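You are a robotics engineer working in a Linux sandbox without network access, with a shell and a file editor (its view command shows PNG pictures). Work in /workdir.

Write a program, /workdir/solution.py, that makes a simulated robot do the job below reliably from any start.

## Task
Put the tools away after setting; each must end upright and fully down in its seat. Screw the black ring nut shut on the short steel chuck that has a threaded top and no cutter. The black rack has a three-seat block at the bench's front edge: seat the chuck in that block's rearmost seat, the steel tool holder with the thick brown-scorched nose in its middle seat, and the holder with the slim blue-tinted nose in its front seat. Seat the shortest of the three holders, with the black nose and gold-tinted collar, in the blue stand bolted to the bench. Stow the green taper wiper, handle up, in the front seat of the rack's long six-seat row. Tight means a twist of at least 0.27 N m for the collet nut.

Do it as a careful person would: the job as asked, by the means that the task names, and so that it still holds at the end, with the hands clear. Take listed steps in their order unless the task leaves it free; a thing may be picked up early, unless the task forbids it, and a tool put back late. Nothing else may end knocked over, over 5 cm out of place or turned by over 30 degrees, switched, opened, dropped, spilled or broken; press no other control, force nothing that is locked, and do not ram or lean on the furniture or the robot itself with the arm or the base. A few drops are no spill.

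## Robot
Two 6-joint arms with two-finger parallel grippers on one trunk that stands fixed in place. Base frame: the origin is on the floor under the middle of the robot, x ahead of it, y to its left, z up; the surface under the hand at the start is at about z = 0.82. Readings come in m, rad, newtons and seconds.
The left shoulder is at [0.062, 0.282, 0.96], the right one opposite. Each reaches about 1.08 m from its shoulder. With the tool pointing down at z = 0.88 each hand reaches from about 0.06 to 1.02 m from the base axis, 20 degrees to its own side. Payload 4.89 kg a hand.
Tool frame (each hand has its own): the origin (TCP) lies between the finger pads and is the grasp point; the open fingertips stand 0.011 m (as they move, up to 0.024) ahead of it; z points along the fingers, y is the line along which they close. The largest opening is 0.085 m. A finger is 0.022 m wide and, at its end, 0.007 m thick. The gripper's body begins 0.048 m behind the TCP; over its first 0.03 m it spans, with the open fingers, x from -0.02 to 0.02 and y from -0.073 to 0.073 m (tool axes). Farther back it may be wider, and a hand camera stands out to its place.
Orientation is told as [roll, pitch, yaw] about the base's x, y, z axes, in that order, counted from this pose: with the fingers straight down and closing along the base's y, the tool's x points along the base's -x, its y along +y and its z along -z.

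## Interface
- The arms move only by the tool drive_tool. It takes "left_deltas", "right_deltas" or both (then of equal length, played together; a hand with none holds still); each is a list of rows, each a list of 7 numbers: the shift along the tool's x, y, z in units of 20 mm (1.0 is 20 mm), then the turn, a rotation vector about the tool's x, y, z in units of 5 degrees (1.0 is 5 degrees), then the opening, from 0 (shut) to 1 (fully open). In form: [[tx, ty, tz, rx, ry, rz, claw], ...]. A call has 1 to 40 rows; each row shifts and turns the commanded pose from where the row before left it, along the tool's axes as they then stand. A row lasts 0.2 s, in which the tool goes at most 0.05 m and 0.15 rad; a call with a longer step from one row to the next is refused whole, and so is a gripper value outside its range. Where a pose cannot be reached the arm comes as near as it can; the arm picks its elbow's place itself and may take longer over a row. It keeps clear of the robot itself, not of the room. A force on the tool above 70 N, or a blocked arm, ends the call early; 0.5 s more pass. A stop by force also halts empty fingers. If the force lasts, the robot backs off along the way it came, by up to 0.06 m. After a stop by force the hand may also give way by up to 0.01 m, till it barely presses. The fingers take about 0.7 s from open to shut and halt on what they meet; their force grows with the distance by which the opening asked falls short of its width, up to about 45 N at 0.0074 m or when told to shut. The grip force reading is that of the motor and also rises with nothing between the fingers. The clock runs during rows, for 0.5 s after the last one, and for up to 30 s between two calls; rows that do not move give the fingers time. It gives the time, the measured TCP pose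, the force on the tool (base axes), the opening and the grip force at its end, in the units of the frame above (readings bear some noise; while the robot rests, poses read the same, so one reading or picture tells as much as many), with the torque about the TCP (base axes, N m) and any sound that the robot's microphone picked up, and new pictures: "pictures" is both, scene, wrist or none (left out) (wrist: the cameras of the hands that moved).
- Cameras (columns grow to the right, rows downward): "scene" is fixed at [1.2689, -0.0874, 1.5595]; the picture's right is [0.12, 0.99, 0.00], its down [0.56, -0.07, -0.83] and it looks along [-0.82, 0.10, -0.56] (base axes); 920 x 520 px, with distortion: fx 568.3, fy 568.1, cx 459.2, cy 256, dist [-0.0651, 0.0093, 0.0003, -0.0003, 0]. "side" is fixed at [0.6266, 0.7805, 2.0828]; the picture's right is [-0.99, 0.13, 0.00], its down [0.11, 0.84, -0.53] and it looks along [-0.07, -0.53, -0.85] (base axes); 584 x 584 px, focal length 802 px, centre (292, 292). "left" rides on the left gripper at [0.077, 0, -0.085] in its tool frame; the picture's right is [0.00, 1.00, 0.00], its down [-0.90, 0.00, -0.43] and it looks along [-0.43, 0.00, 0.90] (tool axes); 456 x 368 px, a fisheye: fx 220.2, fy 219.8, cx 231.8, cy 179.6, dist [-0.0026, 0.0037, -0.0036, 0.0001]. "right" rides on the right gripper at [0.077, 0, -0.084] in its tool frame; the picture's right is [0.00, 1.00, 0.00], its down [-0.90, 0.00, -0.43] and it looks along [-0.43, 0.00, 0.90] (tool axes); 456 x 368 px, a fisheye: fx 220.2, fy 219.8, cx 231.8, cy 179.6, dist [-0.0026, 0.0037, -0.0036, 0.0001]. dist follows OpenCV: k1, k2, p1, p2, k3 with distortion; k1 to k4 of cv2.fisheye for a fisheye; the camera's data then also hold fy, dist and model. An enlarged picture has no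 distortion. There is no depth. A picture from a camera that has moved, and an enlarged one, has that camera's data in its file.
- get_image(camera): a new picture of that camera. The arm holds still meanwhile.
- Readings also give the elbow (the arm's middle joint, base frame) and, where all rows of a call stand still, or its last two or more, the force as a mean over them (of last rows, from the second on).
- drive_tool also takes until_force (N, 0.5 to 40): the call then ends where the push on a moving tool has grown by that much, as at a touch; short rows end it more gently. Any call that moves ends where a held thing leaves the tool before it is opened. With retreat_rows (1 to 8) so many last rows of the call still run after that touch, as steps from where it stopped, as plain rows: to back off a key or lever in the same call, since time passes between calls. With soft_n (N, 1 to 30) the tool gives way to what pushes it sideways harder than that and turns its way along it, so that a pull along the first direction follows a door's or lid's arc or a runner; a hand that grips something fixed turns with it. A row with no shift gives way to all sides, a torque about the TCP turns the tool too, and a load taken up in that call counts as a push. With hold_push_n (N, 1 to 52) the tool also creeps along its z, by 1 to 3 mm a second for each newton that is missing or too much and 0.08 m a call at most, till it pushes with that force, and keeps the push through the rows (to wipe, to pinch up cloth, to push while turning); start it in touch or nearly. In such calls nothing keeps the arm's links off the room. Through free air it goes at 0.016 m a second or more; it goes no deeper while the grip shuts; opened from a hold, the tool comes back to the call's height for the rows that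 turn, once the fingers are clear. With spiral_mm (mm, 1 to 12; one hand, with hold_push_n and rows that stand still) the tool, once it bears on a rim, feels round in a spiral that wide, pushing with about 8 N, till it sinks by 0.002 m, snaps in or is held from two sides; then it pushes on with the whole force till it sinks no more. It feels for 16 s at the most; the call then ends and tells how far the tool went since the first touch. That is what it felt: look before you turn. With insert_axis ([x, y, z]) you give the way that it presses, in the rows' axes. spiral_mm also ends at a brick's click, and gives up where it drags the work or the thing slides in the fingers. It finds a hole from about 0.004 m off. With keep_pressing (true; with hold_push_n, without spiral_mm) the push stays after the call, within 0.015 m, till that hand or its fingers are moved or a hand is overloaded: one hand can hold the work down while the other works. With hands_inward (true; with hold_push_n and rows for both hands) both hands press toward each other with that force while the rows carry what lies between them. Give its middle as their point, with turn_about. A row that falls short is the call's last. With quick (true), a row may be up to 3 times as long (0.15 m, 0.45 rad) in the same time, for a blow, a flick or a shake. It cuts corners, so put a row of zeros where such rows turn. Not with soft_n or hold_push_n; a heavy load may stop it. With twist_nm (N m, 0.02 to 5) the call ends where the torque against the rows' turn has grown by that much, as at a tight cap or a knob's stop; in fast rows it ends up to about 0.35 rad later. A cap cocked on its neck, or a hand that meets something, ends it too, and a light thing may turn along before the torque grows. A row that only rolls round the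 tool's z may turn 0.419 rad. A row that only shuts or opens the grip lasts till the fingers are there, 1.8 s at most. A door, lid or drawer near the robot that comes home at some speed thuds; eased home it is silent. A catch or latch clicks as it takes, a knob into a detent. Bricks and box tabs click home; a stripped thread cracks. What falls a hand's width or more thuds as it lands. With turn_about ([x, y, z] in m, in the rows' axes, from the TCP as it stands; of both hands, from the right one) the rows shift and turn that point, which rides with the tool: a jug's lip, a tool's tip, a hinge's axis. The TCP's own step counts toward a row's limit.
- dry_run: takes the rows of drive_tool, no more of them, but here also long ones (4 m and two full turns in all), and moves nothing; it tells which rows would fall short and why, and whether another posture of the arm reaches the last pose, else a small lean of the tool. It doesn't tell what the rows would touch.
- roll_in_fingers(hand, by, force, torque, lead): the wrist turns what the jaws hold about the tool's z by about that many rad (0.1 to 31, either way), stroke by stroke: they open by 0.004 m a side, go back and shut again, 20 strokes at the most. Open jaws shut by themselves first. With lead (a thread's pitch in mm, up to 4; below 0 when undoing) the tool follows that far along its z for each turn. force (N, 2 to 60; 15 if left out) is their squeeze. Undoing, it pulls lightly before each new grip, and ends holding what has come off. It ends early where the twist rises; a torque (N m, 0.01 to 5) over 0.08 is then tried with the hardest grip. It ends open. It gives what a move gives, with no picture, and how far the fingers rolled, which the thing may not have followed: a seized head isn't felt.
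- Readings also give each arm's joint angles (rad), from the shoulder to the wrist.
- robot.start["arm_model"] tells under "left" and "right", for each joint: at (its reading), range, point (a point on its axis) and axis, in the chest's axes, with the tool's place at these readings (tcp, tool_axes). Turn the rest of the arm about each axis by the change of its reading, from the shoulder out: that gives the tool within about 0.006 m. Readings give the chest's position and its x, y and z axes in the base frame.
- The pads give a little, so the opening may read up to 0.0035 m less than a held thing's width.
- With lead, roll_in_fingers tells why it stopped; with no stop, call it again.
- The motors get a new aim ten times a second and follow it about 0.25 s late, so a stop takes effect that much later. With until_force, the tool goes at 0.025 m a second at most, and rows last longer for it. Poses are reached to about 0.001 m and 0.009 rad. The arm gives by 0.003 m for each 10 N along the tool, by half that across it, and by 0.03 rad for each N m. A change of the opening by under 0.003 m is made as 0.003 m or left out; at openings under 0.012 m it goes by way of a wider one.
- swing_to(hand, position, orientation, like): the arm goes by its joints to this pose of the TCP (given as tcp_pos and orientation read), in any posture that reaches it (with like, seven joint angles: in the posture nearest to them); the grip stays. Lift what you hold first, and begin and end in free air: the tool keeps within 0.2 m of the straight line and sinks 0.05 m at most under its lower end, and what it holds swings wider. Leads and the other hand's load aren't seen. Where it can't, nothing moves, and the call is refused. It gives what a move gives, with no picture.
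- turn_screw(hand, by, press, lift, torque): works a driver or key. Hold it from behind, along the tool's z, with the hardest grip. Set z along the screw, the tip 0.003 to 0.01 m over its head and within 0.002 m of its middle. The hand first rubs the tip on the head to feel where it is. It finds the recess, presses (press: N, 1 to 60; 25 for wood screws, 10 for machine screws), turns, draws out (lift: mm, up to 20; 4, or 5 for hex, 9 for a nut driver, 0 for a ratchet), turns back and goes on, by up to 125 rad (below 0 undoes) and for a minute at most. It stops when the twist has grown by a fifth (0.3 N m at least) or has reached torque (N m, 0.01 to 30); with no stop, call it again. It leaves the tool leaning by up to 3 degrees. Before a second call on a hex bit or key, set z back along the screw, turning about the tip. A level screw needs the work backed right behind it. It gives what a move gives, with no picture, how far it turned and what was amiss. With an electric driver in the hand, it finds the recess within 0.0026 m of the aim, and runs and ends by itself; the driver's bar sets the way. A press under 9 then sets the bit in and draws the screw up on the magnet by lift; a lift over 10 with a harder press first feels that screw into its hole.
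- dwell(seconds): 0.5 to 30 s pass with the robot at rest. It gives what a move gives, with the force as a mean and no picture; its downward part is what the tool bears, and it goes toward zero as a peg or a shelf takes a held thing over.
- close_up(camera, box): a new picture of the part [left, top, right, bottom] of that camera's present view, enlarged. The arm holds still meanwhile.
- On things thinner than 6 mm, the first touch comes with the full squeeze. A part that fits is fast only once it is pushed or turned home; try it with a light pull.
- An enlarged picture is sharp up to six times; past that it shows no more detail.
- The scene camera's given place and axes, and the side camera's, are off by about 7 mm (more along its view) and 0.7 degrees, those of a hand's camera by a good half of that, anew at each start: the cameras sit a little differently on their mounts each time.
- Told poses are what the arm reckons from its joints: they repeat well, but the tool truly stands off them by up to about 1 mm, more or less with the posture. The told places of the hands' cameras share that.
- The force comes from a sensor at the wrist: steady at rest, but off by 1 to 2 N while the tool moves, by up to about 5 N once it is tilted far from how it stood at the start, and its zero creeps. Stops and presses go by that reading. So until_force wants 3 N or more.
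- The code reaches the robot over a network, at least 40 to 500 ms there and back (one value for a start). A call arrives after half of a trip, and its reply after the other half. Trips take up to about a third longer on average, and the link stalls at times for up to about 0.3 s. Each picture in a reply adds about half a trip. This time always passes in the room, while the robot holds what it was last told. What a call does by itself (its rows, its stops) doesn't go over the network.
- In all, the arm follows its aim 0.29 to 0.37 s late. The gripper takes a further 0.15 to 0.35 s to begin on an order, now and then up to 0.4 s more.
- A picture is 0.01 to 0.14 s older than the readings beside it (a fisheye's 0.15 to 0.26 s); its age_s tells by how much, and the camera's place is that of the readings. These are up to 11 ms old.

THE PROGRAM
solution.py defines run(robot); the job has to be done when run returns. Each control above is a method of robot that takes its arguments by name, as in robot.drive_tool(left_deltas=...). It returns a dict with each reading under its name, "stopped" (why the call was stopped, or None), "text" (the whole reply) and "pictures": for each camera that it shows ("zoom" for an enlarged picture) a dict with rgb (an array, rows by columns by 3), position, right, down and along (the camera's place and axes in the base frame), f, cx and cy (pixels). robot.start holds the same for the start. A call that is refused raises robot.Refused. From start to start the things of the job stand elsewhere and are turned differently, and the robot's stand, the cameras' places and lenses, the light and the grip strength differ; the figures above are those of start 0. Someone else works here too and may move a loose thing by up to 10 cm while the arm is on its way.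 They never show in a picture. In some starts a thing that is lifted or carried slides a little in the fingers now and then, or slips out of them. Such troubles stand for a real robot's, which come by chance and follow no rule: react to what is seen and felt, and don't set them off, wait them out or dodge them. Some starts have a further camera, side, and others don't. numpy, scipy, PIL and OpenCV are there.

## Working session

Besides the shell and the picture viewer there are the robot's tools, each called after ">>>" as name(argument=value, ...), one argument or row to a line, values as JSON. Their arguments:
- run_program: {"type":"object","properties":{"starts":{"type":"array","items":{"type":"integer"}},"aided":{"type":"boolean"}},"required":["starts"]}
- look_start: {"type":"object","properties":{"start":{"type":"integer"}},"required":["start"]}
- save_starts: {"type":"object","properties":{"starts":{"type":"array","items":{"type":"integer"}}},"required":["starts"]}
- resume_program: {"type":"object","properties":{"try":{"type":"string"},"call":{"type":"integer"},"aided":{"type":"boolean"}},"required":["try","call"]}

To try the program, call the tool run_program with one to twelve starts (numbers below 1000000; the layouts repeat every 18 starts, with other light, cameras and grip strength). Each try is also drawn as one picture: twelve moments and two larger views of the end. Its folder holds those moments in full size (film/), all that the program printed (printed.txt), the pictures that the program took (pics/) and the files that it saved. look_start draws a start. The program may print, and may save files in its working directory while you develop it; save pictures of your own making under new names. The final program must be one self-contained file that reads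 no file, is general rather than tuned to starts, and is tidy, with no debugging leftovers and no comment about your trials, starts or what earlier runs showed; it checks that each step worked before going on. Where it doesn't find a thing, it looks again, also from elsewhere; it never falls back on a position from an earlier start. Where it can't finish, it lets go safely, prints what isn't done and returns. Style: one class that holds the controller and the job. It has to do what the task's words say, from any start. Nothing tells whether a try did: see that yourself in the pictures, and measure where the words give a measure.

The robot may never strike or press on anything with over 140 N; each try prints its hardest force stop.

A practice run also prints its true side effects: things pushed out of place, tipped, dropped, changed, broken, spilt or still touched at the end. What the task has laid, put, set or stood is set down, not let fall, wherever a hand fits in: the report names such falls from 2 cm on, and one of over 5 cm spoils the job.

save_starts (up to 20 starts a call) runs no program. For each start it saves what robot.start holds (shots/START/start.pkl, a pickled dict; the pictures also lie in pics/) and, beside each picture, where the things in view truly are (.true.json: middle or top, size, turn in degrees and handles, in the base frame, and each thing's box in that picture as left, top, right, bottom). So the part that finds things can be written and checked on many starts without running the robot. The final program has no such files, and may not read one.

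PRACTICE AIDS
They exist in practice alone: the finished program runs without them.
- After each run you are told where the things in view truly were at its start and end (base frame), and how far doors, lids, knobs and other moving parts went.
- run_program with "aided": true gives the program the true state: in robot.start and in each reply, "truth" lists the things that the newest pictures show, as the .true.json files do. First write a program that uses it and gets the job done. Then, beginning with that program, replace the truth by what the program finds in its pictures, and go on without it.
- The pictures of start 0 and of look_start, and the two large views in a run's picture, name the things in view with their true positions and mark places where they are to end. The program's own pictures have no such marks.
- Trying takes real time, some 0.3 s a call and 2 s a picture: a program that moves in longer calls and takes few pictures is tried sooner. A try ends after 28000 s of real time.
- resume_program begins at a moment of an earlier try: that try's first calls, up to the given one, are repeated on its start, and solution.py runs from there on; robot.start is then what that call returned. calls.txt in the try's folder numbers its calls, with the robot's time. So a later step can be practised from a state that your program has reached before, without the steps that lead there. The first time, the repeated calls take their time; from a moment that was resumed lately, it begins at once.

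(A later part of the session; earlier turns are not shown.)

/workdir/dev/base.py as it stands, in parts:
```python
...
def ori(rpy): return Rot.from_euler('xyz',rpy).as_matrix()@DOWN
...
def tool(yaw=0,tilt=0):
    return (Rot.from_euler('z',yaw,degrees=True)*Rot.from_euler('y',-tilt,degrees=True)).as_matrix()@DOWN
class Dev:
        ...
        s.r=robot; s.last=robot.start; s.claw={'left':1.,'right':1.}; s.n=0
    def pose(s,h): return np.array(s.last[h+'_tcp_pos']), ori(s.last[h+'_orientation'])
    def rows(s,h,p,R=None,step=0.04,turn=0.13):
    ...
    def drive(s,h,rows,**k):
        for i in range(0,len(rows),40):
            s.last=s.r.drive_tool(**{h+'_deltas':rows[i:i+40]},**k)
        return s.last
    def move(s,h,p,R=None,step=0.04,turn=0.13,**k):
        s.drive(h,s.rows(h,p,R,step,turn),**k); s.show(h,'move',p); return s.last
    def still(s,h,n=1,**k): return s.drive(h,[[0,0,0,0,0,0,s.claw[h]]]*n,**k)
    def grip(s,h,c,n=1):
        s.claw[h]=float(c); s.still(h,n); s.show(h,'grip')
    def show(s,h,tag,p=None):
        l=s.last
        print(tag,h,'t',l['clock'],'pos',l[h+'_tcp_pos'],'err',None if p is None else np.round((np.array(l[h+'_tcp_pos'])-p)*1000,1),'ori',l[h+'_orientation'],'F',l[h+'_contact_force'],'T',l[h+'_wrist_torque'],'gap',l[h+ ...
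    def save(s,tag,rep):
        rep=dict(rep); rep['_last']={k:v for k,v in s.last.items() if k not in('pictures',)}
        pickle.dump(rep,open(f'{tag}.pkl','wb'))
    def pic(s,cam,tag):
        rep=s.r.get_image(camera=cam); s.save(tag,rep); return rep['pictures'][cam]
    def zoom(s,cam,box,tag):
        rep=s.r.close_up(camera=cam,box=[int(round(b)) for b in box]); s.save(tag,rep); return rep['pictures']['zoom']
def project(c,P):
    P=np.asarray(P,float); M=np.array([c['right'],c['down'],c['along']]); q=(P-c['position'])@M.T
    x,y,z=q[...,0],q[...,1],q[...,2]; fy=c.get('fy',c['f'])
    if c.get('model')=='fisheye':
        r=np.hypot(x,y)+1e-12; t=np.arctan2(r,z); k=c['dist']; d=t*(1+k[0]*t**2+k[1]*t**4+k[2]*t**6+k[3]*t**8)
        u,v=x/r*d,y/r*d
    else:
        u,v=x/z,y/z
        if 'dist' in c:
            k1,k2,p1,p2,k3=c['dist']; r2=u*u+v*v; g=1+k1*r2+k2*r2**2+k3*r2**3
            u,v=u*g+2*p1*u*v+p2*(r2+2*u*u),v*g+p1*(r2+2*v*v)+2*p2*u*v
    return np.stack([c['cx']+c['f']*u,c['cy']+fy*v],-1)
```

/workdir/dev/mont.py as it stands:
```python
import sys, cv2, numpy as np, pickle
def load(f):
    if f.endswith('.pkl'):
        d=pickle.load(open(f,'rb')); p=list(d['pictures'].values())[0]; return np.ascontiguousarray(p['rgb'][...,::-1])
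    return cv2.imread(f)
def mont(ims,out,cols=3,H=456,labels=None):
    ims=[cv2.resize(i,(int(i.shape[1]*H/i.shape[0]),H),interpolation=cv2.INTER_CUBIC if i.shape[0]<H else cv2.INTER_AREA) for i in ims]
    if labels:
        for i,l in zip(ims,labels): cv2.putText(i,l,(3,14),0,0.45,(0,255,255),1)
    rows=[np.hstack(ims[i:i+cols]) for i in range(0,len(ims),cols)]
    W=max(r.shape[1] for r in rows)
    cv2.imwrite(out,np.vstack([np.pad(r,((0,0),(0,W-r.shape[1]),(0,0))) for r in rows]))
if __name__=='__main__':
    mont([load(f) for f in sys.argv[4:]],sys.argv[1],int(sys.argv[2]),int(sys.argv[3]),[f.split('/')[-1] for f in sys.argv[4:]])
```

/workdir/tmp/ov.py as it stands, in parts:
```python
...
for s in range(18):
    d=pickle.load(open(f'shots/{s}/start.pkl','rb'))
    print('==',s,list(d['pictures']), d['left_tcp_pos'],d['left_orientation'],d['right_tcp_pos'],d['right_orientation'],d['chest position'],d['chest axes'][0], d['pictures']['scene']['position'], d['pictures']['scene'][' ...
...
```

View /workdir/tmp/m.png

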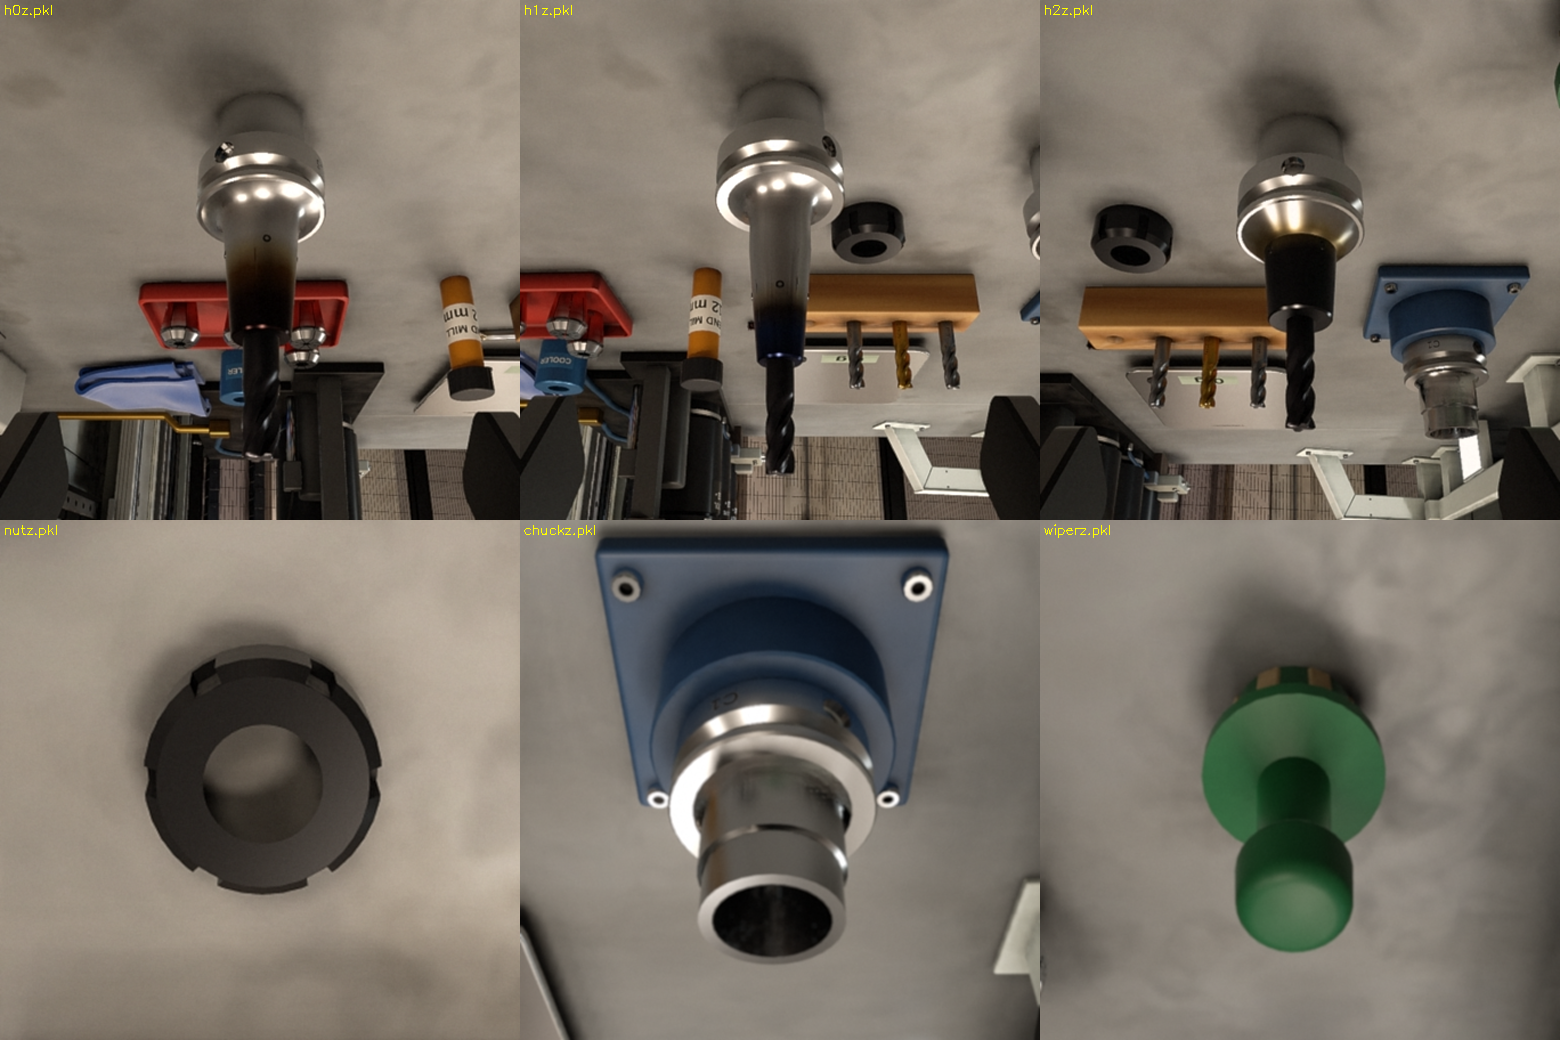

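View /workdir/tmp/m2.png

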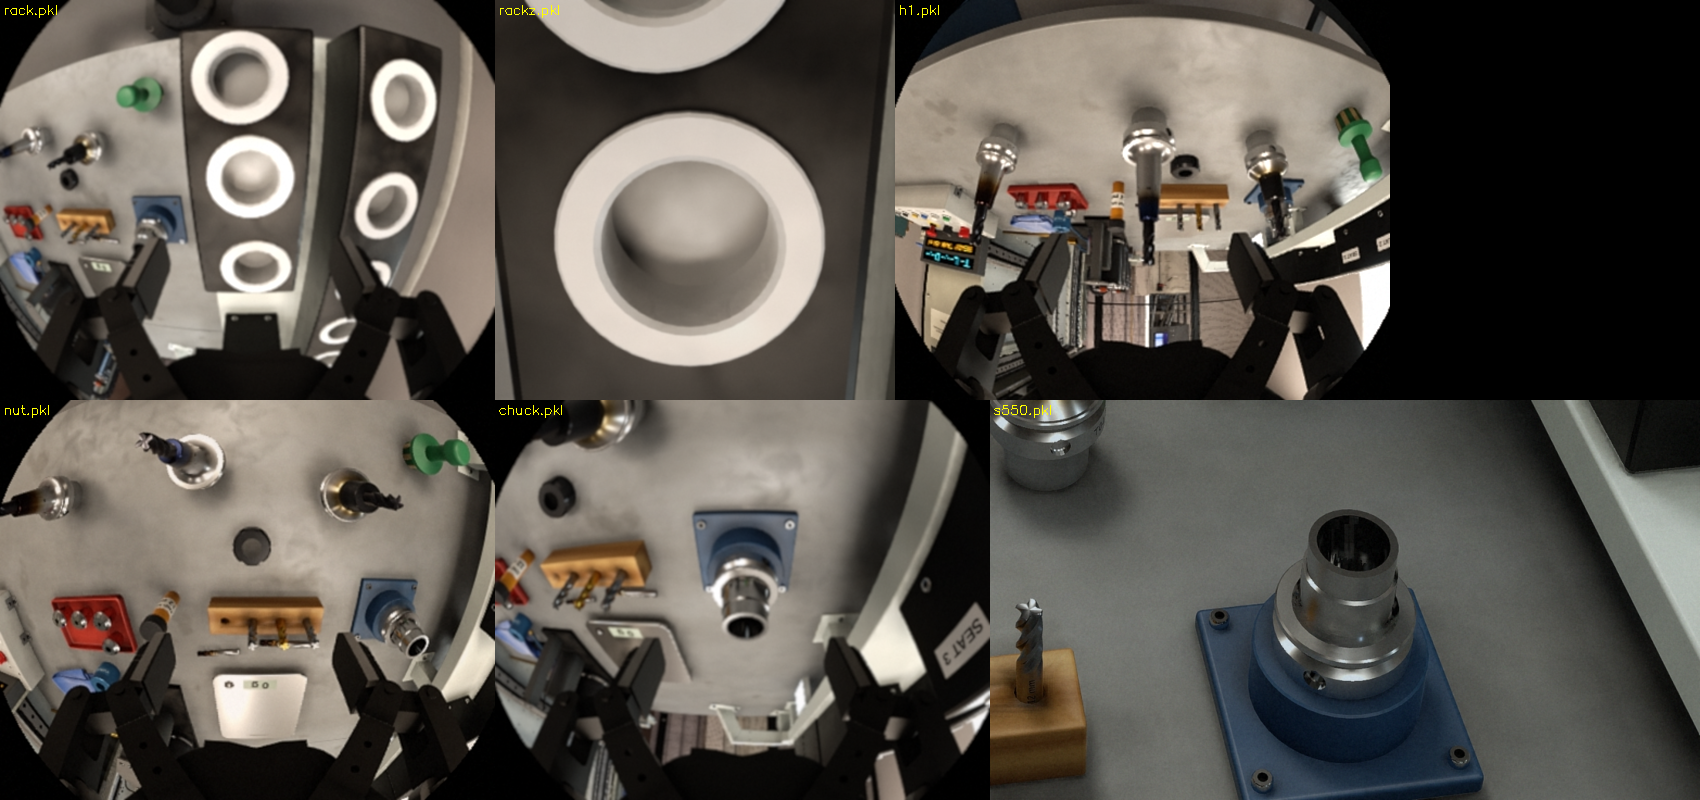

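```bash
cd /workdir; cat > tmp/rect.py <<'E'
import sys; sys.path.insert(0,'dev')
from base import *
import glob
R='runs/002_start0/'
for f in sorted(glob.glob(R+'*.pkl')):
    d=pickle.load(open(f,'rb'))
    for h,c in d['pictures'].items():
        if h in('left','right'):
            l=d['_last']; T=ori(l[h+'_orientation']); print(f,h,np.round(T.T@(c['position']-l[h+'_tcp_pos'])*1000,1),np.round(T.T@c['along'],4),np.round(T.T@c['right'],4), [k for k in d if k!='_last'])
for s in range(18):
    l=pickle.load(open(f'shots/{s}/start.pkl','rb'))
    o=[]
    for h in('left','right'):
        c=l['pictures'][h];T=ori(l[h+'_orientation']); o+=[np.round(T.T@(c['position']-l[h+'_tcp_pos'])*1000,1),np.round(T.T@c['right'],3),c['cx'],c['cy']]
    print(s,*o)
out=[]
for n,P in (('h0z',(0.523,-0.378)),('h1z',(0.513,-0.161)),('h2z',(0.546,0.008)),('chuckz',(0.72,0.12)),('wiperz',(0.467,0.138))):
    c=pickle.load(open(R+n+'.pkl','rb'))['pictures']['zoom']
    k=4
    yy,zz=np.meshgrid(np.arange(-45*k,45*k)/k/1000,np.arange(200*k,-15*k,-1)/k/1000)
    Q=np.stack([0*yy+P[0],yy+P[1],zz+0.82],-1); uv=project(c,Q).astype('f')
    im=cv2.remap(c['rgb'],uv[...,0],uv[...,1],cv2.INTER_CUBIC)
    im=(255*(im/255)**0.6).astype('u1')
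    for z in range(0,200,10):
        cv2.line(im,(0,(200-z)*k),(20,(200-z)*k),(255,255,0),1); cv2.putText(im,str(z),(22,(200-z)*k+4),0,0.4,(255,255,0))
    for y in range(-40,41,10): cv2.line(im,((45+y)*k,0),((45+y)*k,15),(255,255,0),1)
    out.append(im)
cv2.imwrite('tmp/m.png',np.hstack(out)[...,::-1])
E
python3 tmp/rect.py
```

```text
runs/002_start0/a0.pkl right [ 77.1  -1.2 -84.8] [-4.299e-01 -9.000e-04  9.029e-01] [-5.e-04  1.e+00  8.e-04] ['stopped', 'text', 'taken', 'truth', 'pictures']
runs/002_start0/chuck.pkl left [ 76.2   0.3 -84.5] [-4.301e-01 -9.000e-04  9.027e-01] [-1.2e-03  1.0e+00  5.0e-04] ['stopped', 'text', 'taken', 'truth', 'pictures']
runs/002_start0/h0.pkl right [ 76.9  -1.2 -85.3] [-0.429  -0.002   0.9033] [-0.0018  1.      0.0015] ['stopped', 'text', 'taken', 'truth', 'pictures']
runs/002_start0/h1.pkl right [ 77.1  -1.3 -84.6] [-0.4309 -0.0013  0.9023] [-1.5e-03  1.0e+00  7.0e-04] ['stopped', 'text', 'taken', 'truth', 'pictures']
runs/002_start0/h2.pkl right [ 77.2  -1.3 -85.1] [-4.317e-01  6.000e-04  9.020e-01] [-0.0011  1.     -0.0012] ['stopped', 'text', 'taken', 'truth', 'pictures']
runs/002_start0/nut.pkl right [ 77.4  -1.2 -84.1] [-0.4316 -0.0018  0.902 ] [-0.0016  1.      0.0012] ['stopped', 'text', 'taken', 'truth', 'pictures']
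runs/002_start0/rack.pkl left [ 76.    0.3 -83.7] [-4.328e-01 -5.000e-04  9.016e-01] [-3.e-04  1.e+00  4.e-04] ['stopped', 'text', 'taken', 'truth', 'pictures']
runs/002_start0/wiper.pkl left [ 75.7   0.4 -84.3] [-0.429  -0.0021  0.9033] [-0.0023  1.      0.0013] ['stopped', 'text', 'taken', 'truth', 'pictures']
0 [ 75.9   0.6 -84.6] [-0.001  1.     0.   ] 231.8 179.6 [ 77.   -1.  -84.5] [-0.002  1.     0.   ] 231.8 179.6
1 [ 77.4   0.8 -84.5] [-0.     1.    -0.001] 231.8 179.6 [ 75.8  -0.5 -84.6] [-0.     1.    -0.001] 231.8 179.6
2 [ 75.7   0.2 -84.5] [ 0.  1. -0.] 231.8 179.6 [ 78.   -1.3 -84.6] [ 0.001  1.    -0.001] 231.8 179.6
3 [ 77.9   0.  -84.4] [-0.002  1.    -0.   ] 231.8 179.6 [ 76.1   0.6 -84.6] [-0.002  1.    -0.   ] 231.8 179.6
4 [ 76.8   1.1 -84.4] [0.001 1.    0.002] 231.8 179.6 [ 76.2  -1.  -84.4] [0.    1.    0.001] 231.8 179.6
5 [ 77.6  -0.6 -84.5] [-0.002  1.    -0.002] 231.8 179.6 [ 76.1   0.8 -84.7] [-0.003  1.    -0.002] 231.8 179.6
6 [ 76.1   0.6 -84.7] [ 0.001  1.    -0.   ] 231.8 179.6 [ 77.5  -0.9 -84.4] [ 0.001  1.    -0.   ] 231.8 179.6
7 [ 75.6   0.1 -84.3] [ 0.002  1.    -0.001] 231.8 179.6 [ 78.   -0.7 -84.5] [ 0.002  1.    -0.001] 231.8 179.6
8 [ 77.4   0.8 -84.5] [0.001 1.    0.001] 231.8 179.6 [ 75.6  -0.2 -84.5] [0.001 1.    0.001] 231.8 179.6
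9 [ 77.7   0.  -84.5] [ 0.002  1.    -0.001] 231.8 179.6 [ 75.8   0.1 -84.9] [ 0.002  1.    -0.001] 231.8 179.6
10 [ 76.6   0.4 -84.6] [ 0.003  1.    -0.002] 231.8 179.6 [ 76.6  -0.9 -85. ] [0.001 1.    0.   ] 231.8 179.6
11 [ 77.3   0.7 -84.6] [-0.001  1.    -0.   ] 231.8 179.6 [ 76.2  -0.6 -84.6] [-0.001  1.    -0.001] 231.8 179.6
12 [ 76.1  -0.7 -84.3] [-0.  1.  0.] 231.8 179.6 [ 77.9   0.3 -84.4] [-0.     1.     0.001] 231.8 179.6
13 [ 76.2   0.4 -84.6] [-0.001  1.    -0.   ] 231.8 179.6 [ 77.9  -0.9 -84.4] [-0.001  1.    -0.001] 231.8 179.6
14 [ 76.8   0.6 -84.5] [0. 1. 0.] 231.8 179.6 [ 78.4  -0.8 -83.7] [-0.001  1.    -0.   ] 231.8 179.6
15 [ 76.8  -1.2 -84.7] [-0.001  1.    -0.001] 231.8 179.6 [ 76.3   0.9 -81.5] [-0.001  1.     0.001] 231.8 179.6
16 [ 76.9   0.6 -84.5] [-0.     1.     0.002] 231.8 179.6 [ 76.3  -0.6 -84.7] [0.    1.    0.001] 231.8 179.6
17 [ 77.4   0.7 -84.6] [-0.001  1.    -0.002] 231.8 179.6 [ 75.8  -0.3 -84.4] [-0.002  1.    -0.002] 231.8 179.6
```

View /workdir/tmp/m.png

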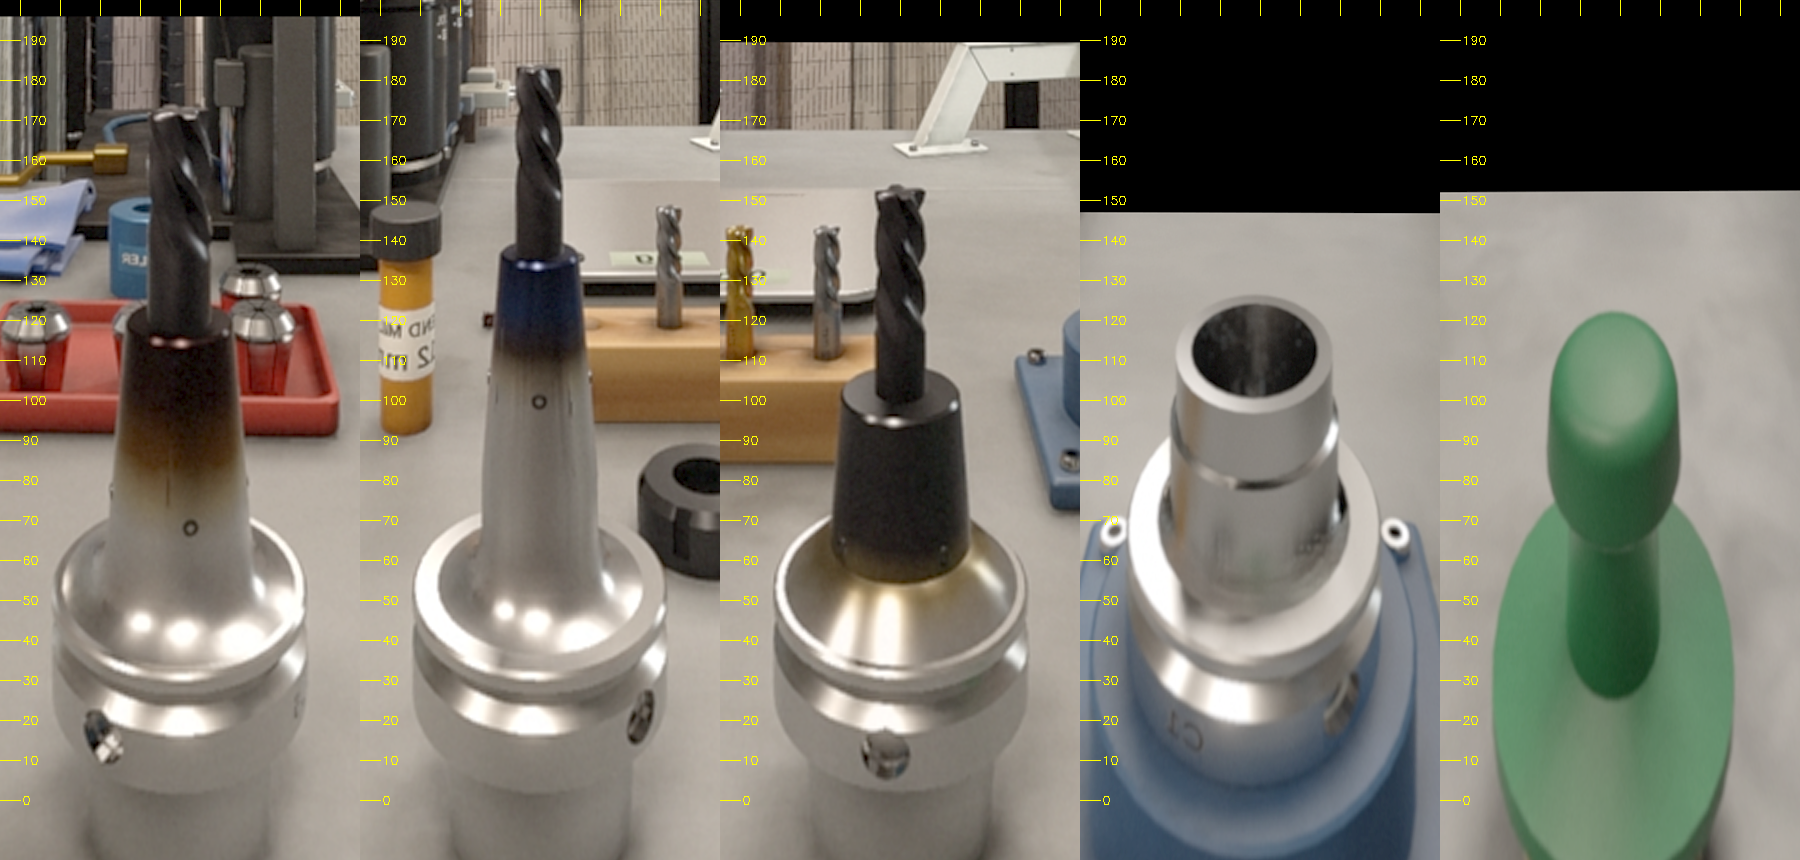

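```bash
cd /workdir; cat > dev/e2.py <<'E'
def truth(d,names=None):
    rep=d.r.get_image(camera='scene')
    for t in rep['truth']:
        if names is None or any(n in t['name'] for n in names): print('   T',t)
def run(robot):
    d=Dev(robot)
    d.move('right',[0.35,-0.45,1.25],tool(0,0))
    h='left'
    d.move(h,[0.62,0.0,1.15],tool(0,0))
    for i in range(2): d.still(h); d.show(h,'still')
    for i in range(6): d.drive(h,[[0,0.015,0,0,0,0,1]]); d.show(h,'y+.3')
    for i in range(6): d.drive(h,[[0,-0.015,0,0,0,0,1]]); d.show(h,'y-.3')
    sc=robot.start['pictures']['scene']
    for k,yaw in enumerate((0,90,180)):
        d.move(h,[0.62,0.0,1.15],tool(yaw*0.94,0))
        print(d.last['left_joint angles'])
        u,v=project(sc,[0.62,0,1.22]); d.zoom('scene',[u-130,max(v-100,0),u+130,v+100],f'hand{k}')
        u,v=project(robot.start['pictures']['side'],[0.62,0,1.22]); d.zoom('side',[u-130,max(v-130,0),u+130,v+130],f'hands{k}')
    d.move(h,[0.62,-0.1,1.05],tool(130,0))
    d.grip(h,0.75)
    d.move(h,[0.62,-0.1,0.88],until_force=10)
    d.pic(h,'pre')
    d.move(h,[0.62,-0.1,0.843],until_force=5)
    d.grip(h,0); print(d.last['text'])
    d.pic(h,'held0')
    d.move(h,[0.62,-0.1,1.05])
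    d.pic(h,'held1');truth(d,['nut'])
    d.move(h,[0.72,0.12,1.05],tool(0,0))
    d.move(h,[0.72,0.12,0.965])
    d.pic(h,'held2');truth(d,['nut','chuck'])
    d.move(h,[0.72,0.12,0.935],step=0.002,until_force=5)
    print(d.last['text'])
    truth(d,['nut','chuck'])
    u,v=project(sc,[0.72,0.12,0.92]); d.zoom('scene',[u-77,v-60,u+77,v+60],'on')
    for i in range(3):
        d.last=robot.roll_in_fingers(hand=h,by=20,force=20,torque=0.4,lead=1.5)
        print(d.last['text']); print([k for k in d.last])
        truth(d,['nut','chuck'])
        d.zoom('scene',[u-77,v-60,u+77,v+60],f'on{i}')
E
cat dev/base.py dev/e2.py > solution.py
```

```text
(no output)
```

>>> run_program(
  starts=[0],
  aided=true,
)

```text
start 0: the program ran to its end; ended at 256 s after 51 calls; force stops 0; side effects: none; picture: runs/003_start0/film.png
truly, at the start (base frame, m): collet chuck middle [0.72, 0.12, 0.882], turned -90.0 degrees; taper wiper middle [0.467, 0.138, 0.873], turned 21.0 degrees; rack seat 7 top [0.47, 0.455, 1.008], turned -90.0 degrees; rack seat 3 top [0.654, 0.317, 1.008], turned -90.0 degrees; tool holder middle [0.523, -0.378, 0.907], turned 161.0 degrees; rack seat 2 top [0.549, 0.311, 1.008], turned -90.0 degrees; tool holder middle [0.513, -0.161, 0.912], turned 80.0 degrees; rack seat 1 top [0.462, 0.303, 1.008], turned -90.0 degrees; tool holder middle [0.546, 0.008, 0.897], turned 134.0 degrees; assembly stand top [0.72, 0.12, 0.832], turned -90.0 degrees
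truly, at the end (base frame, m): collet chuck middle [0.72, 0.12, 0.882], turned -74.0 degrees; taper wiper middle [0.467, 0.138, 0.873], turned 21.0 degrees; rack seat 7 top [0.47, 0.455, 1.008], turned -90.0 degrees; rack seat 3 top [0.654, 0.317, 1.008], turned -90.0 degrees; tool holder middle [0.523, -0.378, 0.907], turned 161.0 degrees; rack seat 2 top [0.549, 0.311, 1.008], turned -90.0 degrees; tool holder middle [0.513, -0.161, 0.912], turned 80.0 degrees; rack seat 1 top [0.462, 0.303, 1.008], turned -90.0 degrees; tool holder middle [0.546, 0.008, 0.897], turned 134.0 degrees; assembly stand top [0.72, 0.12, 0.832], turned -90.0 degrees; collet nut middle [0.72, 0.12, 0.927], turned 156.0 degrees; 12 mm end mill middle [0.72, -0.023, 0.869], turned -90.0 degrees; 12 mm end mill middle [0.72, -0.061, 0.869], turned -70.0 degrees; worn 12 mm end mill middle [0.781, -0.046, 0.826], turned -4.0 degrees; end mill block middle [0.72, -0.08, 0.838], turned -90.0 degrees; 12 mm end mill middle [0.72, -0.099, 0.869], turned -50.0 degrees
04, -0.304, 1.3349]
chest position: [-0.0001, -0.0, 0.96]
chest axes: [[1.0, 0.0, 0.0], [0.0, 1.0, 0.0], [0.0, 0.0, 1.0]]
fingers rolled: 15.708
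strokes: 6
['stopped', 'text', 'clock', 'left_tcp_pos', 'left_orientation', 'left_contact_force', 'left_mean force', 'left_wrist_torque', 'left_finger_gap', 'left_grasp_force', 'left_joint angles', 'left_elbow', 'right_tcp_pos', 'right_orientation', 'right_contact_force', 'right_mean force', 'right_wrist_torque', 'right_finger_gap', 'right_grasp_force', 'right_joint angles', 'right_elbow', 'chest position', 'chest axes', 'fingers rolled', 'strokes', 'truth', 'pictures']
   T {'name': 'collet chuck', 'centre': [0.72, 0.12, 0.882], 'size': [0.063, 0.063, 0.098], 'yaw': 106.0, 'tilt': 0, 'foot_top_z': [0.833, 0.931]}
   T {'name': 'collet nut', 'centre': [0.72, 0.12, 0.927], 'size': [0.05, 0.05, 0.022], 'yaw': -24.0, 'tilt': 0, 'foot_top_z': [0.916, 0.938]}
clock: 255.5
left_tcp_pos: [0.7192, 0.1197, 0.943]
left_orientation: [0.0, -0.005, -2.8]
left_contact_force: [0.4, 0.5, 1.1]
left_mean force: [0.34, 0.59, -0.03]
left_wrist_torque: [-0.08, 0.04, 0.0]
left_finger_gap: 0.0727
left_grasp_force: 0.0
left_joint angles: [0.241, 0.604, 0.0, 1.29, 1.888, 1.569, -2.559]
left_elbow: [0.2928, 0.356, 1.3101]
right_tcp_pos: [0.3494, -0.4498, 1.25]
right_orientation: [0.0, 0.0, 0.0]
right_contact_force: [-0.2, 0.6, -0.1]
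right_mean force: [-0.18, 0.65, -0.01]
right_wrist_torque: [-0.09, -0.03, -0.01]
right_finger_gap: 0.0852
right_grasp_force: 0.1
right_joint angles: [-0.583, -0.492, 0.0, 1.649, 1.157, 1.571, -0.581]
right_elbow: [-0.104, -0.304, 1.3349]
chest position: [-0.0001, -0.0, 0.96]
chest axes: [[1.0, 0.0, 0.0], [0.0, 1.0, 0.0], [0.0, 0.0, 1.0]]
fingers rolled: 15.708
strokes: 6
['stopped', 'text', 'clock', 'left_tcp_pos', 'left_orientation', 'left_contact_force', 'left_mean force', 'left_wrist_torque', 'left_finger_gap', 'left_grasp_force', 'left_joint angles', 'left_elbow', 'right_tcp_pos', 'right_orientation', 'right_contact_force', 'right_mean force', 'right_wrist_torque', 'right_finger_gap', 'right_grasp_force', 'right_joint angles', 'right_elbow', 'chest position', 'chest axes', 'fingers rolled', 'strokes', 'truth', 'pictures']
   T {'name': 'collet chuck', 'centre': [0.72, 0.12, 0.882], 'size': [0.063, 0.063, 0.098], 'yaw': -74.0, 'tilt': 0, 'foot_top_z': [0.833, 0.931]}
   T {'name': 'collet nut', 'centre': [0.72, 0.12, 0.927], 'size': [0.05, 0.05, 0.022], 'yaw': 156.0, 'tilt': 0, 'foot_top_z': [0.916, 0.938]}
```

```bash
cd /workdir; R=runs/003_start0; grep -v -E '^(right_|chest|left_elbow|\[)' $R/printed.txt | cut -c1-230; cat $R/calls.txt | tail -12;  python3 dev/mont.py tmp/m.png 3 350 $R/hand?.pkl $R/hands?.pkl; python3 dev/mont.py tmp/m2.png 4 330 $R/pre.pkl $R/held?.pkl $R/on*.pkl
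```

```text
move right t 2.7 pos [0.3495, -0.4495, 1.2501] err [-0.5  0.5  0.1] ori [0.005, -0.002, 0.0] F [0.2, 0.5, 0.0] T [-0.06, 0.03, 0.01] gap 0.0852 gf 0.1 stop None
move left t 5.6 pos [0.62, -0.0, 1.1499] err [ 0.  -0.  -0.1] ori [0.002, 0.002, -0.002] F [-0.1, 0.1, 0.1] T [-0.01, 0.0, 0.01] gap 0.0852 gf 0.0 stop None
still left t 6.6 pos [0.6202, 0.0005, 1.1496] err None ori [0.0, 0.0, -0.002] F [-0.4, 0.3, 0.2] T [-0.06, -0.05, 0.01] gap 0.0852 gf 0.0 stop None
still left t 7.5 pos [0.6202, 0.0005, 1.1496] err None ori [0.0, 0.0, -0.002] F [-0.3, 0.2, 0.2] T [-0.03, -0.05, 0.0] gap 0.0852 gf 0.0 stop None
y+.3 left t 8.5 pos [0.6202, 0.0005, 1.1496] err None ori [0.0, 0.0, -0.002] F [-0.4, 0.0, 0.4] T [-0.02, -0.05, 0.0] gap 0.0852 gf 0.1 stop None
y+.3 left t 9.4 pos [0.6202, 0.0005, 1.1496] err None ori [0.0, 0.0, -0.002] F [-0.5, 0.3, 0.0] T [-0.04, -0.08, 0.0] gap 0.0852 gf 0.2 stop None
y+.3 left t 10.3 pos [0.6203, 0.0016, 1.1497] err None ori [0.0, 0.0, -0.002] F [-0.2, 0.0, 0.2] T [0.0, -0.04, 0.01] gap 0.0852 gf 0.0 stop None
y+.3 left t 11.3 pos [0.6203, 0.0016, 1.1497] err None ori [0.0, 0.0, -0.002] F [-0.1, -0.2, 0.2] T [0.02, -0.02, 0.01] gap 0.0852 gf 0.2 stop None
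y+.3 left t 12.2 pos [0.6203, 0.0016, 1.1498] err None ori [0.0, 0.0, -0.002] F [-0.2, -0.1, 0.3] T [0.01, -0.04, 0.01] gap 0.0852 gf 0.0 stop None
y+.3 left t 13.2 pos [0.6203, 0.0025, 1.1498] err None ori [0.0, 0.0, -0.002] F [-0.2, -0.2, 0.2] T [0.02, -0.03, 0.01] gap 0.0852 gf 0.2 stop None
y-.3 left t 14.2 pos [0.6203, 0.0025, 1.1499] err None ori [0.0, 0.0, -0.002] F [-0.2, 0.0, 0.0] T [-0.01, -0.04, 0.01] gap 0.0852 gf 0.0 stop None
y-.3 left t 15.1 pos [0.6202, 0.0014, 1.1498] err None ori [0.0, 0.0, -0.002] F [-0.4, 0.4, 0.2] T [-0.07, -0.06, 0.01] gap 0.0852 gf 0.1 stop None
y-.3 left t 16.2 pos [0.6202, 0.0015, 1.1499] err None ori [0.0, 0.0, -0.002] F [-0.5, 0.4, 0.1] T [-0.07, -0.07, 0.01] gap 0.0852 gf 0.1 stop None
y-.3 left t 17.1 pos [0.6202, 0.0015, 1.1498] err None ori [0.0, 0.0, -0.002] F [-0.5, 0.1, 0.5] T [-0.02, -0.08, 0.0] gap 0.0852 gf 0.0 stop None
y-.3 left t 18.2 pos [0.6211, 0.0004, 1.1496] err None ori [0.0, 0.0, -0.002] F [-0.4, 0.1, 0.4] T [-0.02, -0.07, 0.0] gap 0.0852 gf 0.0 stop None
y-.3 left t 19.2 pos [0.6212, 0.0004, 1.1497] err None ori [0.0, 0.0, -0.002] F [-0.4, 0.0, 0.3] T [0.0, -0.06, 0.0] gap 0.0852 gf 0.0 stop None
move left t 20.1 pos [0.6191, -0.0002, 1.1507] err [-0.9 -0.2  0.7] ori [0.0, 0.0, -0.002] F [-0.2, -0.5, 0.1] T [0.08, -0.04, 0.0] gap 0.0852 gf 0.0 stop None
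move left t 23.7 pos [0.6204, 0.0001, 1.1492] err [ 0.4  0.1 -0.8] ori [0.002, 0.0, 1.485] F [-0.3, 0.3, -0.2] T [-0.05, -0.05, -0.01] gap 0.0852 gf 0.2 stop None
move left t 27.0 pos [0.6207, 0.0014, 1.1503] err [0.7 1.4 0.3] ori [0.003, 0.0, 2.613] F [0.2, 0.1, 0.1] T [-0.02, 0.01, 0.0] gap 0.0852 gf 0.0 stop None
move left t 29.2 pos [0.6203, -0.1002, 1.0499] err [ 0.3 -0.2 -0.1] ori [-0.003, 0.004, 2.269] F [0.0, 0.4, 0.1] T [-0.05, -0.02, 0.01] gap 0.0852 gf 0.0 stop None
grip left t 30.8 pos [0.6203, -0.1003, 1.0502] err None ori [-0.003, 0.004, 2.271] F [-0.4, 0.6, 0.0] T [-0.09, -0.07, 0.0] gap 0.0643 gf 0.0 stop None
move left t 38.3 pos [0.6201, -0.0996, 0.88] err [0.1 0.4 0. ] ori [-0.002, 0.004, 2.271] F [-0.2, 0.4, 0.6] T [-0.06, -0.04, 0.01] gap 0.0643 gf 0.1 stop None
move left t 40.8 pos [0.6197, -0.1005, 0.8429] err [-0.3 -0.5 -0.1] ori [-0.002, 0.004, 2.271] F [-0.5, 0.7, 0.4] T [-0.1, -0.08, 0.02] gap 0.0643 gf 0.0 stop None
grip left t 42.9 pos [0.6196, -0.1006, 0.843] err None ori [-0.003, 0.004, 2.271] F [-0.3, 0.4, 0.4] T [-0.08, -0.08, 0.02] gap 0.0492 gf 43.8 stop None
clock: 42.9
left_tcp_pos: [0.6196, -0.1006, 0.843]
left_orientation: [-0.003, 0.004, 2.271]
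left_contact_force: [-0.3, 0.4, 0.4]
left_mean force: [-0.41, 0.58, 0.42]
left_wrist_torque: [-0.08, -0.08, 0.02]
left_finger_gap: 0.0492
left_grasp_force: 43.8
left_joint angles: [0.574, 0.785, 0.0, 1.25, 2.04, 1.573, 2.843]
left joints allow a turn about the tool's z of: [5.76, -0.175]
move left t 45.3 pos [0.6206, -0.1002, 1.0498] err [ 0.6 -0.2 -0.2] ori [-0.003, 0.004, 2.271] F [-0.1, 0.6, -1.6] T [-0.09, -0.04, 0.0] gap 0.0492 gf 44.6 stop None
   T {'name': 'collet nut', 'centre': [0.621, -0.1, 1.038], 'size': [0.05, 0.05, 0.022], 'yaw': -90.0, 'tilt': 0, 'foot_top_z': [1.027, 1.049]}
move left t 50.1 pos [0.7206, 0.1199, 1.05] err [ 0.6 -0.1  0. ] ori [-0.002, 0.002, 0.0] F [-0.5, 0.2, -1.2] T [-0.03, -0.09, 0.0] gap 0.0492 gf 44.7 stop None
move left t 51.5 pos [0.7201, 0.1197, 0.9648] err [ 0.1 -0.3 -0.2] ori [-0.002, 0.0, 0.002] F [-0.2, 0.3, -1.3] T [-0.07, -0.04, 0.02] gap 0.0492 gf 44.5 stop None
   T {'name': 'collet chuck', 'centre': [0.72, 0.12, 0.882], 'size': [0.063, 0.063, 0.098], 'yaw': -90.0, 'tilt': 0, 'foot_top_z': [0.833, 0.931]}
   T {'name': 'collet nut', 'centre': [0.72, 0.12, 0.953], 'size': [0.05, 0.05, 0.022], 'yaw': 140.0, 'tilt': 0, 'foot_top_z': [0.942, 0.964]}
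move left t 55.2 pos [0.72, 0.1201, 0.9426] err [0.  0.1 7.6] ori [0.0, 0.002, 0.002] F [-0.4, 0.1, 0.7] T [-0.02, -0.03, -0.01] gap 0.0492 gf 44.3 stop stopped in row 13 (left hand): the force on the tool changed by as much as wa
clock: 55.2
left_tcp_pos: [0.72, 0.1201, 0.9426]
left_orientation: [0.0, 0.002, 0.002]
left_contact_force: [-0.4, 0.1, 0.7]
left_wrist_torque: [-0.02, -0.03, -0.01]
left_finger_gap: 0.0492
left_grasp_force: 44.3
left_joint angles: [0.241, 0.604, 0.0, 1.292, 1.894, 1.569, 0.241]
left joints allow a turn about the tool's z of: [3.142, -2.793]
stopped in row 13 (left hand): the force on the tool changed by as much as was asked; the commanded pose now lies on the row's line, as far along as the tool got
   T {'name': 'collet chuck', 'centre': [0.72, 0.121, 0.882], 'size': [0.063, 0.063, 0.098], 'yaw': -90.0, 'tilt': 0, 'foot_top_z': [0.833, 0.931]}
   T {'name': 'collet nut', 'centre': [0.72, 0.121, 0.93], 'size': [0.05, 0.05, 0.022], 'yaw': 140.0, 'tilt': 0, 'foot_top_z': [0.919, 0.941]}
clock: 122.6
left_tcp_pos: [0.7203, 0.1199, 0.9423]
left_orientation: [0.006, 0.0, -2.791]
left_contact_force: [0.0, 0.5, 0.2]
left_mean force: [0.08, 0.72, -0.73]
left_wrist_torque: [-0.06, -0.01, -0.01]
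left_finger_gap: 0.0727
left_grasp_force: 0.1
left_joint angles: [0.239, 0.602, 0.0, 1.297, 1.902, 1.566, -2.552]
fingers rolled: 18.5
strokes: 7
   T {'name': 'collet chuck', 'centre': [0.72, 0.12, 0.882], 'size': [0.063, 0.063, 0.098], 'yaw': -80.0, 'tilt': 0, 'foot_top_z': [0.833, 0.931]}
   T {'name': 'collet nut', 'centre': [0.72, 0.12, 0.928], 'size': [0.05, 0.05, 0.022], 'yaw': 156.0, 'tilt': 0, 'foot_top_z': [0.917, 0.939]}
clock: 189.2
left_tcp_pos: [0.72, 0.1195, 0.9417]
left_orientation: [0.002, -0.005, -2.796]
left_contact_force: [0.1, 0.7, 0.4]
left_mean force: [0.08, 0.37, 0.05]
left_wrist_torque: [-0.1, 0.0, -0.01]
left_finger_gap: 0.0727
left_grasp_force: 0.1
left_joint angles: [0.239, 0.606, 0.0, 1.29, 1.892, 1.566, -2.557]
fingers rolled: 15.708
strokes: 6
   T {'name': 'collet chuck', 'centre': [0.72, 0.12, 0.882], 'size': [0.063, 0.063, 0.098], 'yaw': 106.0, 'tilt': 0, 'foot_top_z': [0.833, 0.931]}
   T {'name': 'collet nut', 'centre': [0.72, 0.12, 0.927], 'size': [0.05, 0.05, 0.022], 'yaw': -24.0, 'tilt': 0, 'foot_top_z': [0.916, 0.938]}
clock: 255.5
left_tcp_pos: [0.7192, 0.1197, 0.943]
left_orientation: [0.0, -0.005, -2.8]
left_contact_force: [0.4, 0.5, 1.1]
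left_mean force: [0.34, 0.59, -0.03]
left_wrist_torque: [-0.08, 0.04, 0.0]
left_finger_gap: 0.0727
left_grasp_force: 0.0
left_joint angles: [0.241, 0.604, 0.0, 1.29, 1.888, 1.569, -2.559]
fingers rolled: 15.708
strokes: 6
   T {'name': 'collet chuck', 'centre': [0.72, 0.12, 0.882], 'size': [0.063, 0.063, 0.098], 'yaw': -74.0, 'tilt': 0, 'foot_top_z': [0.833, 0.931]}
   T {'name': 'collet nut', 'centre': [0.72, 0.12, 0.927], 'size': [0.05, 0.05, 0.022], 'yaw': 156.0, 'tilt': 0, 'foot_top_z': [0.916, 0.938]}
40 55.2 s drive_tool
41 55.4 s get_image
42 55.7 s close_up
43 122.6 s roll_in_fingers
44 122.8 s get_image
45 123.0 s close_up
46 189.2 s roll_in_fingers
47 189.4 s get_image
48 189.6 s close_up
49 255.5 s roll_in_fingers
50 255.6 s get_image
51 255.9 s close_up
```

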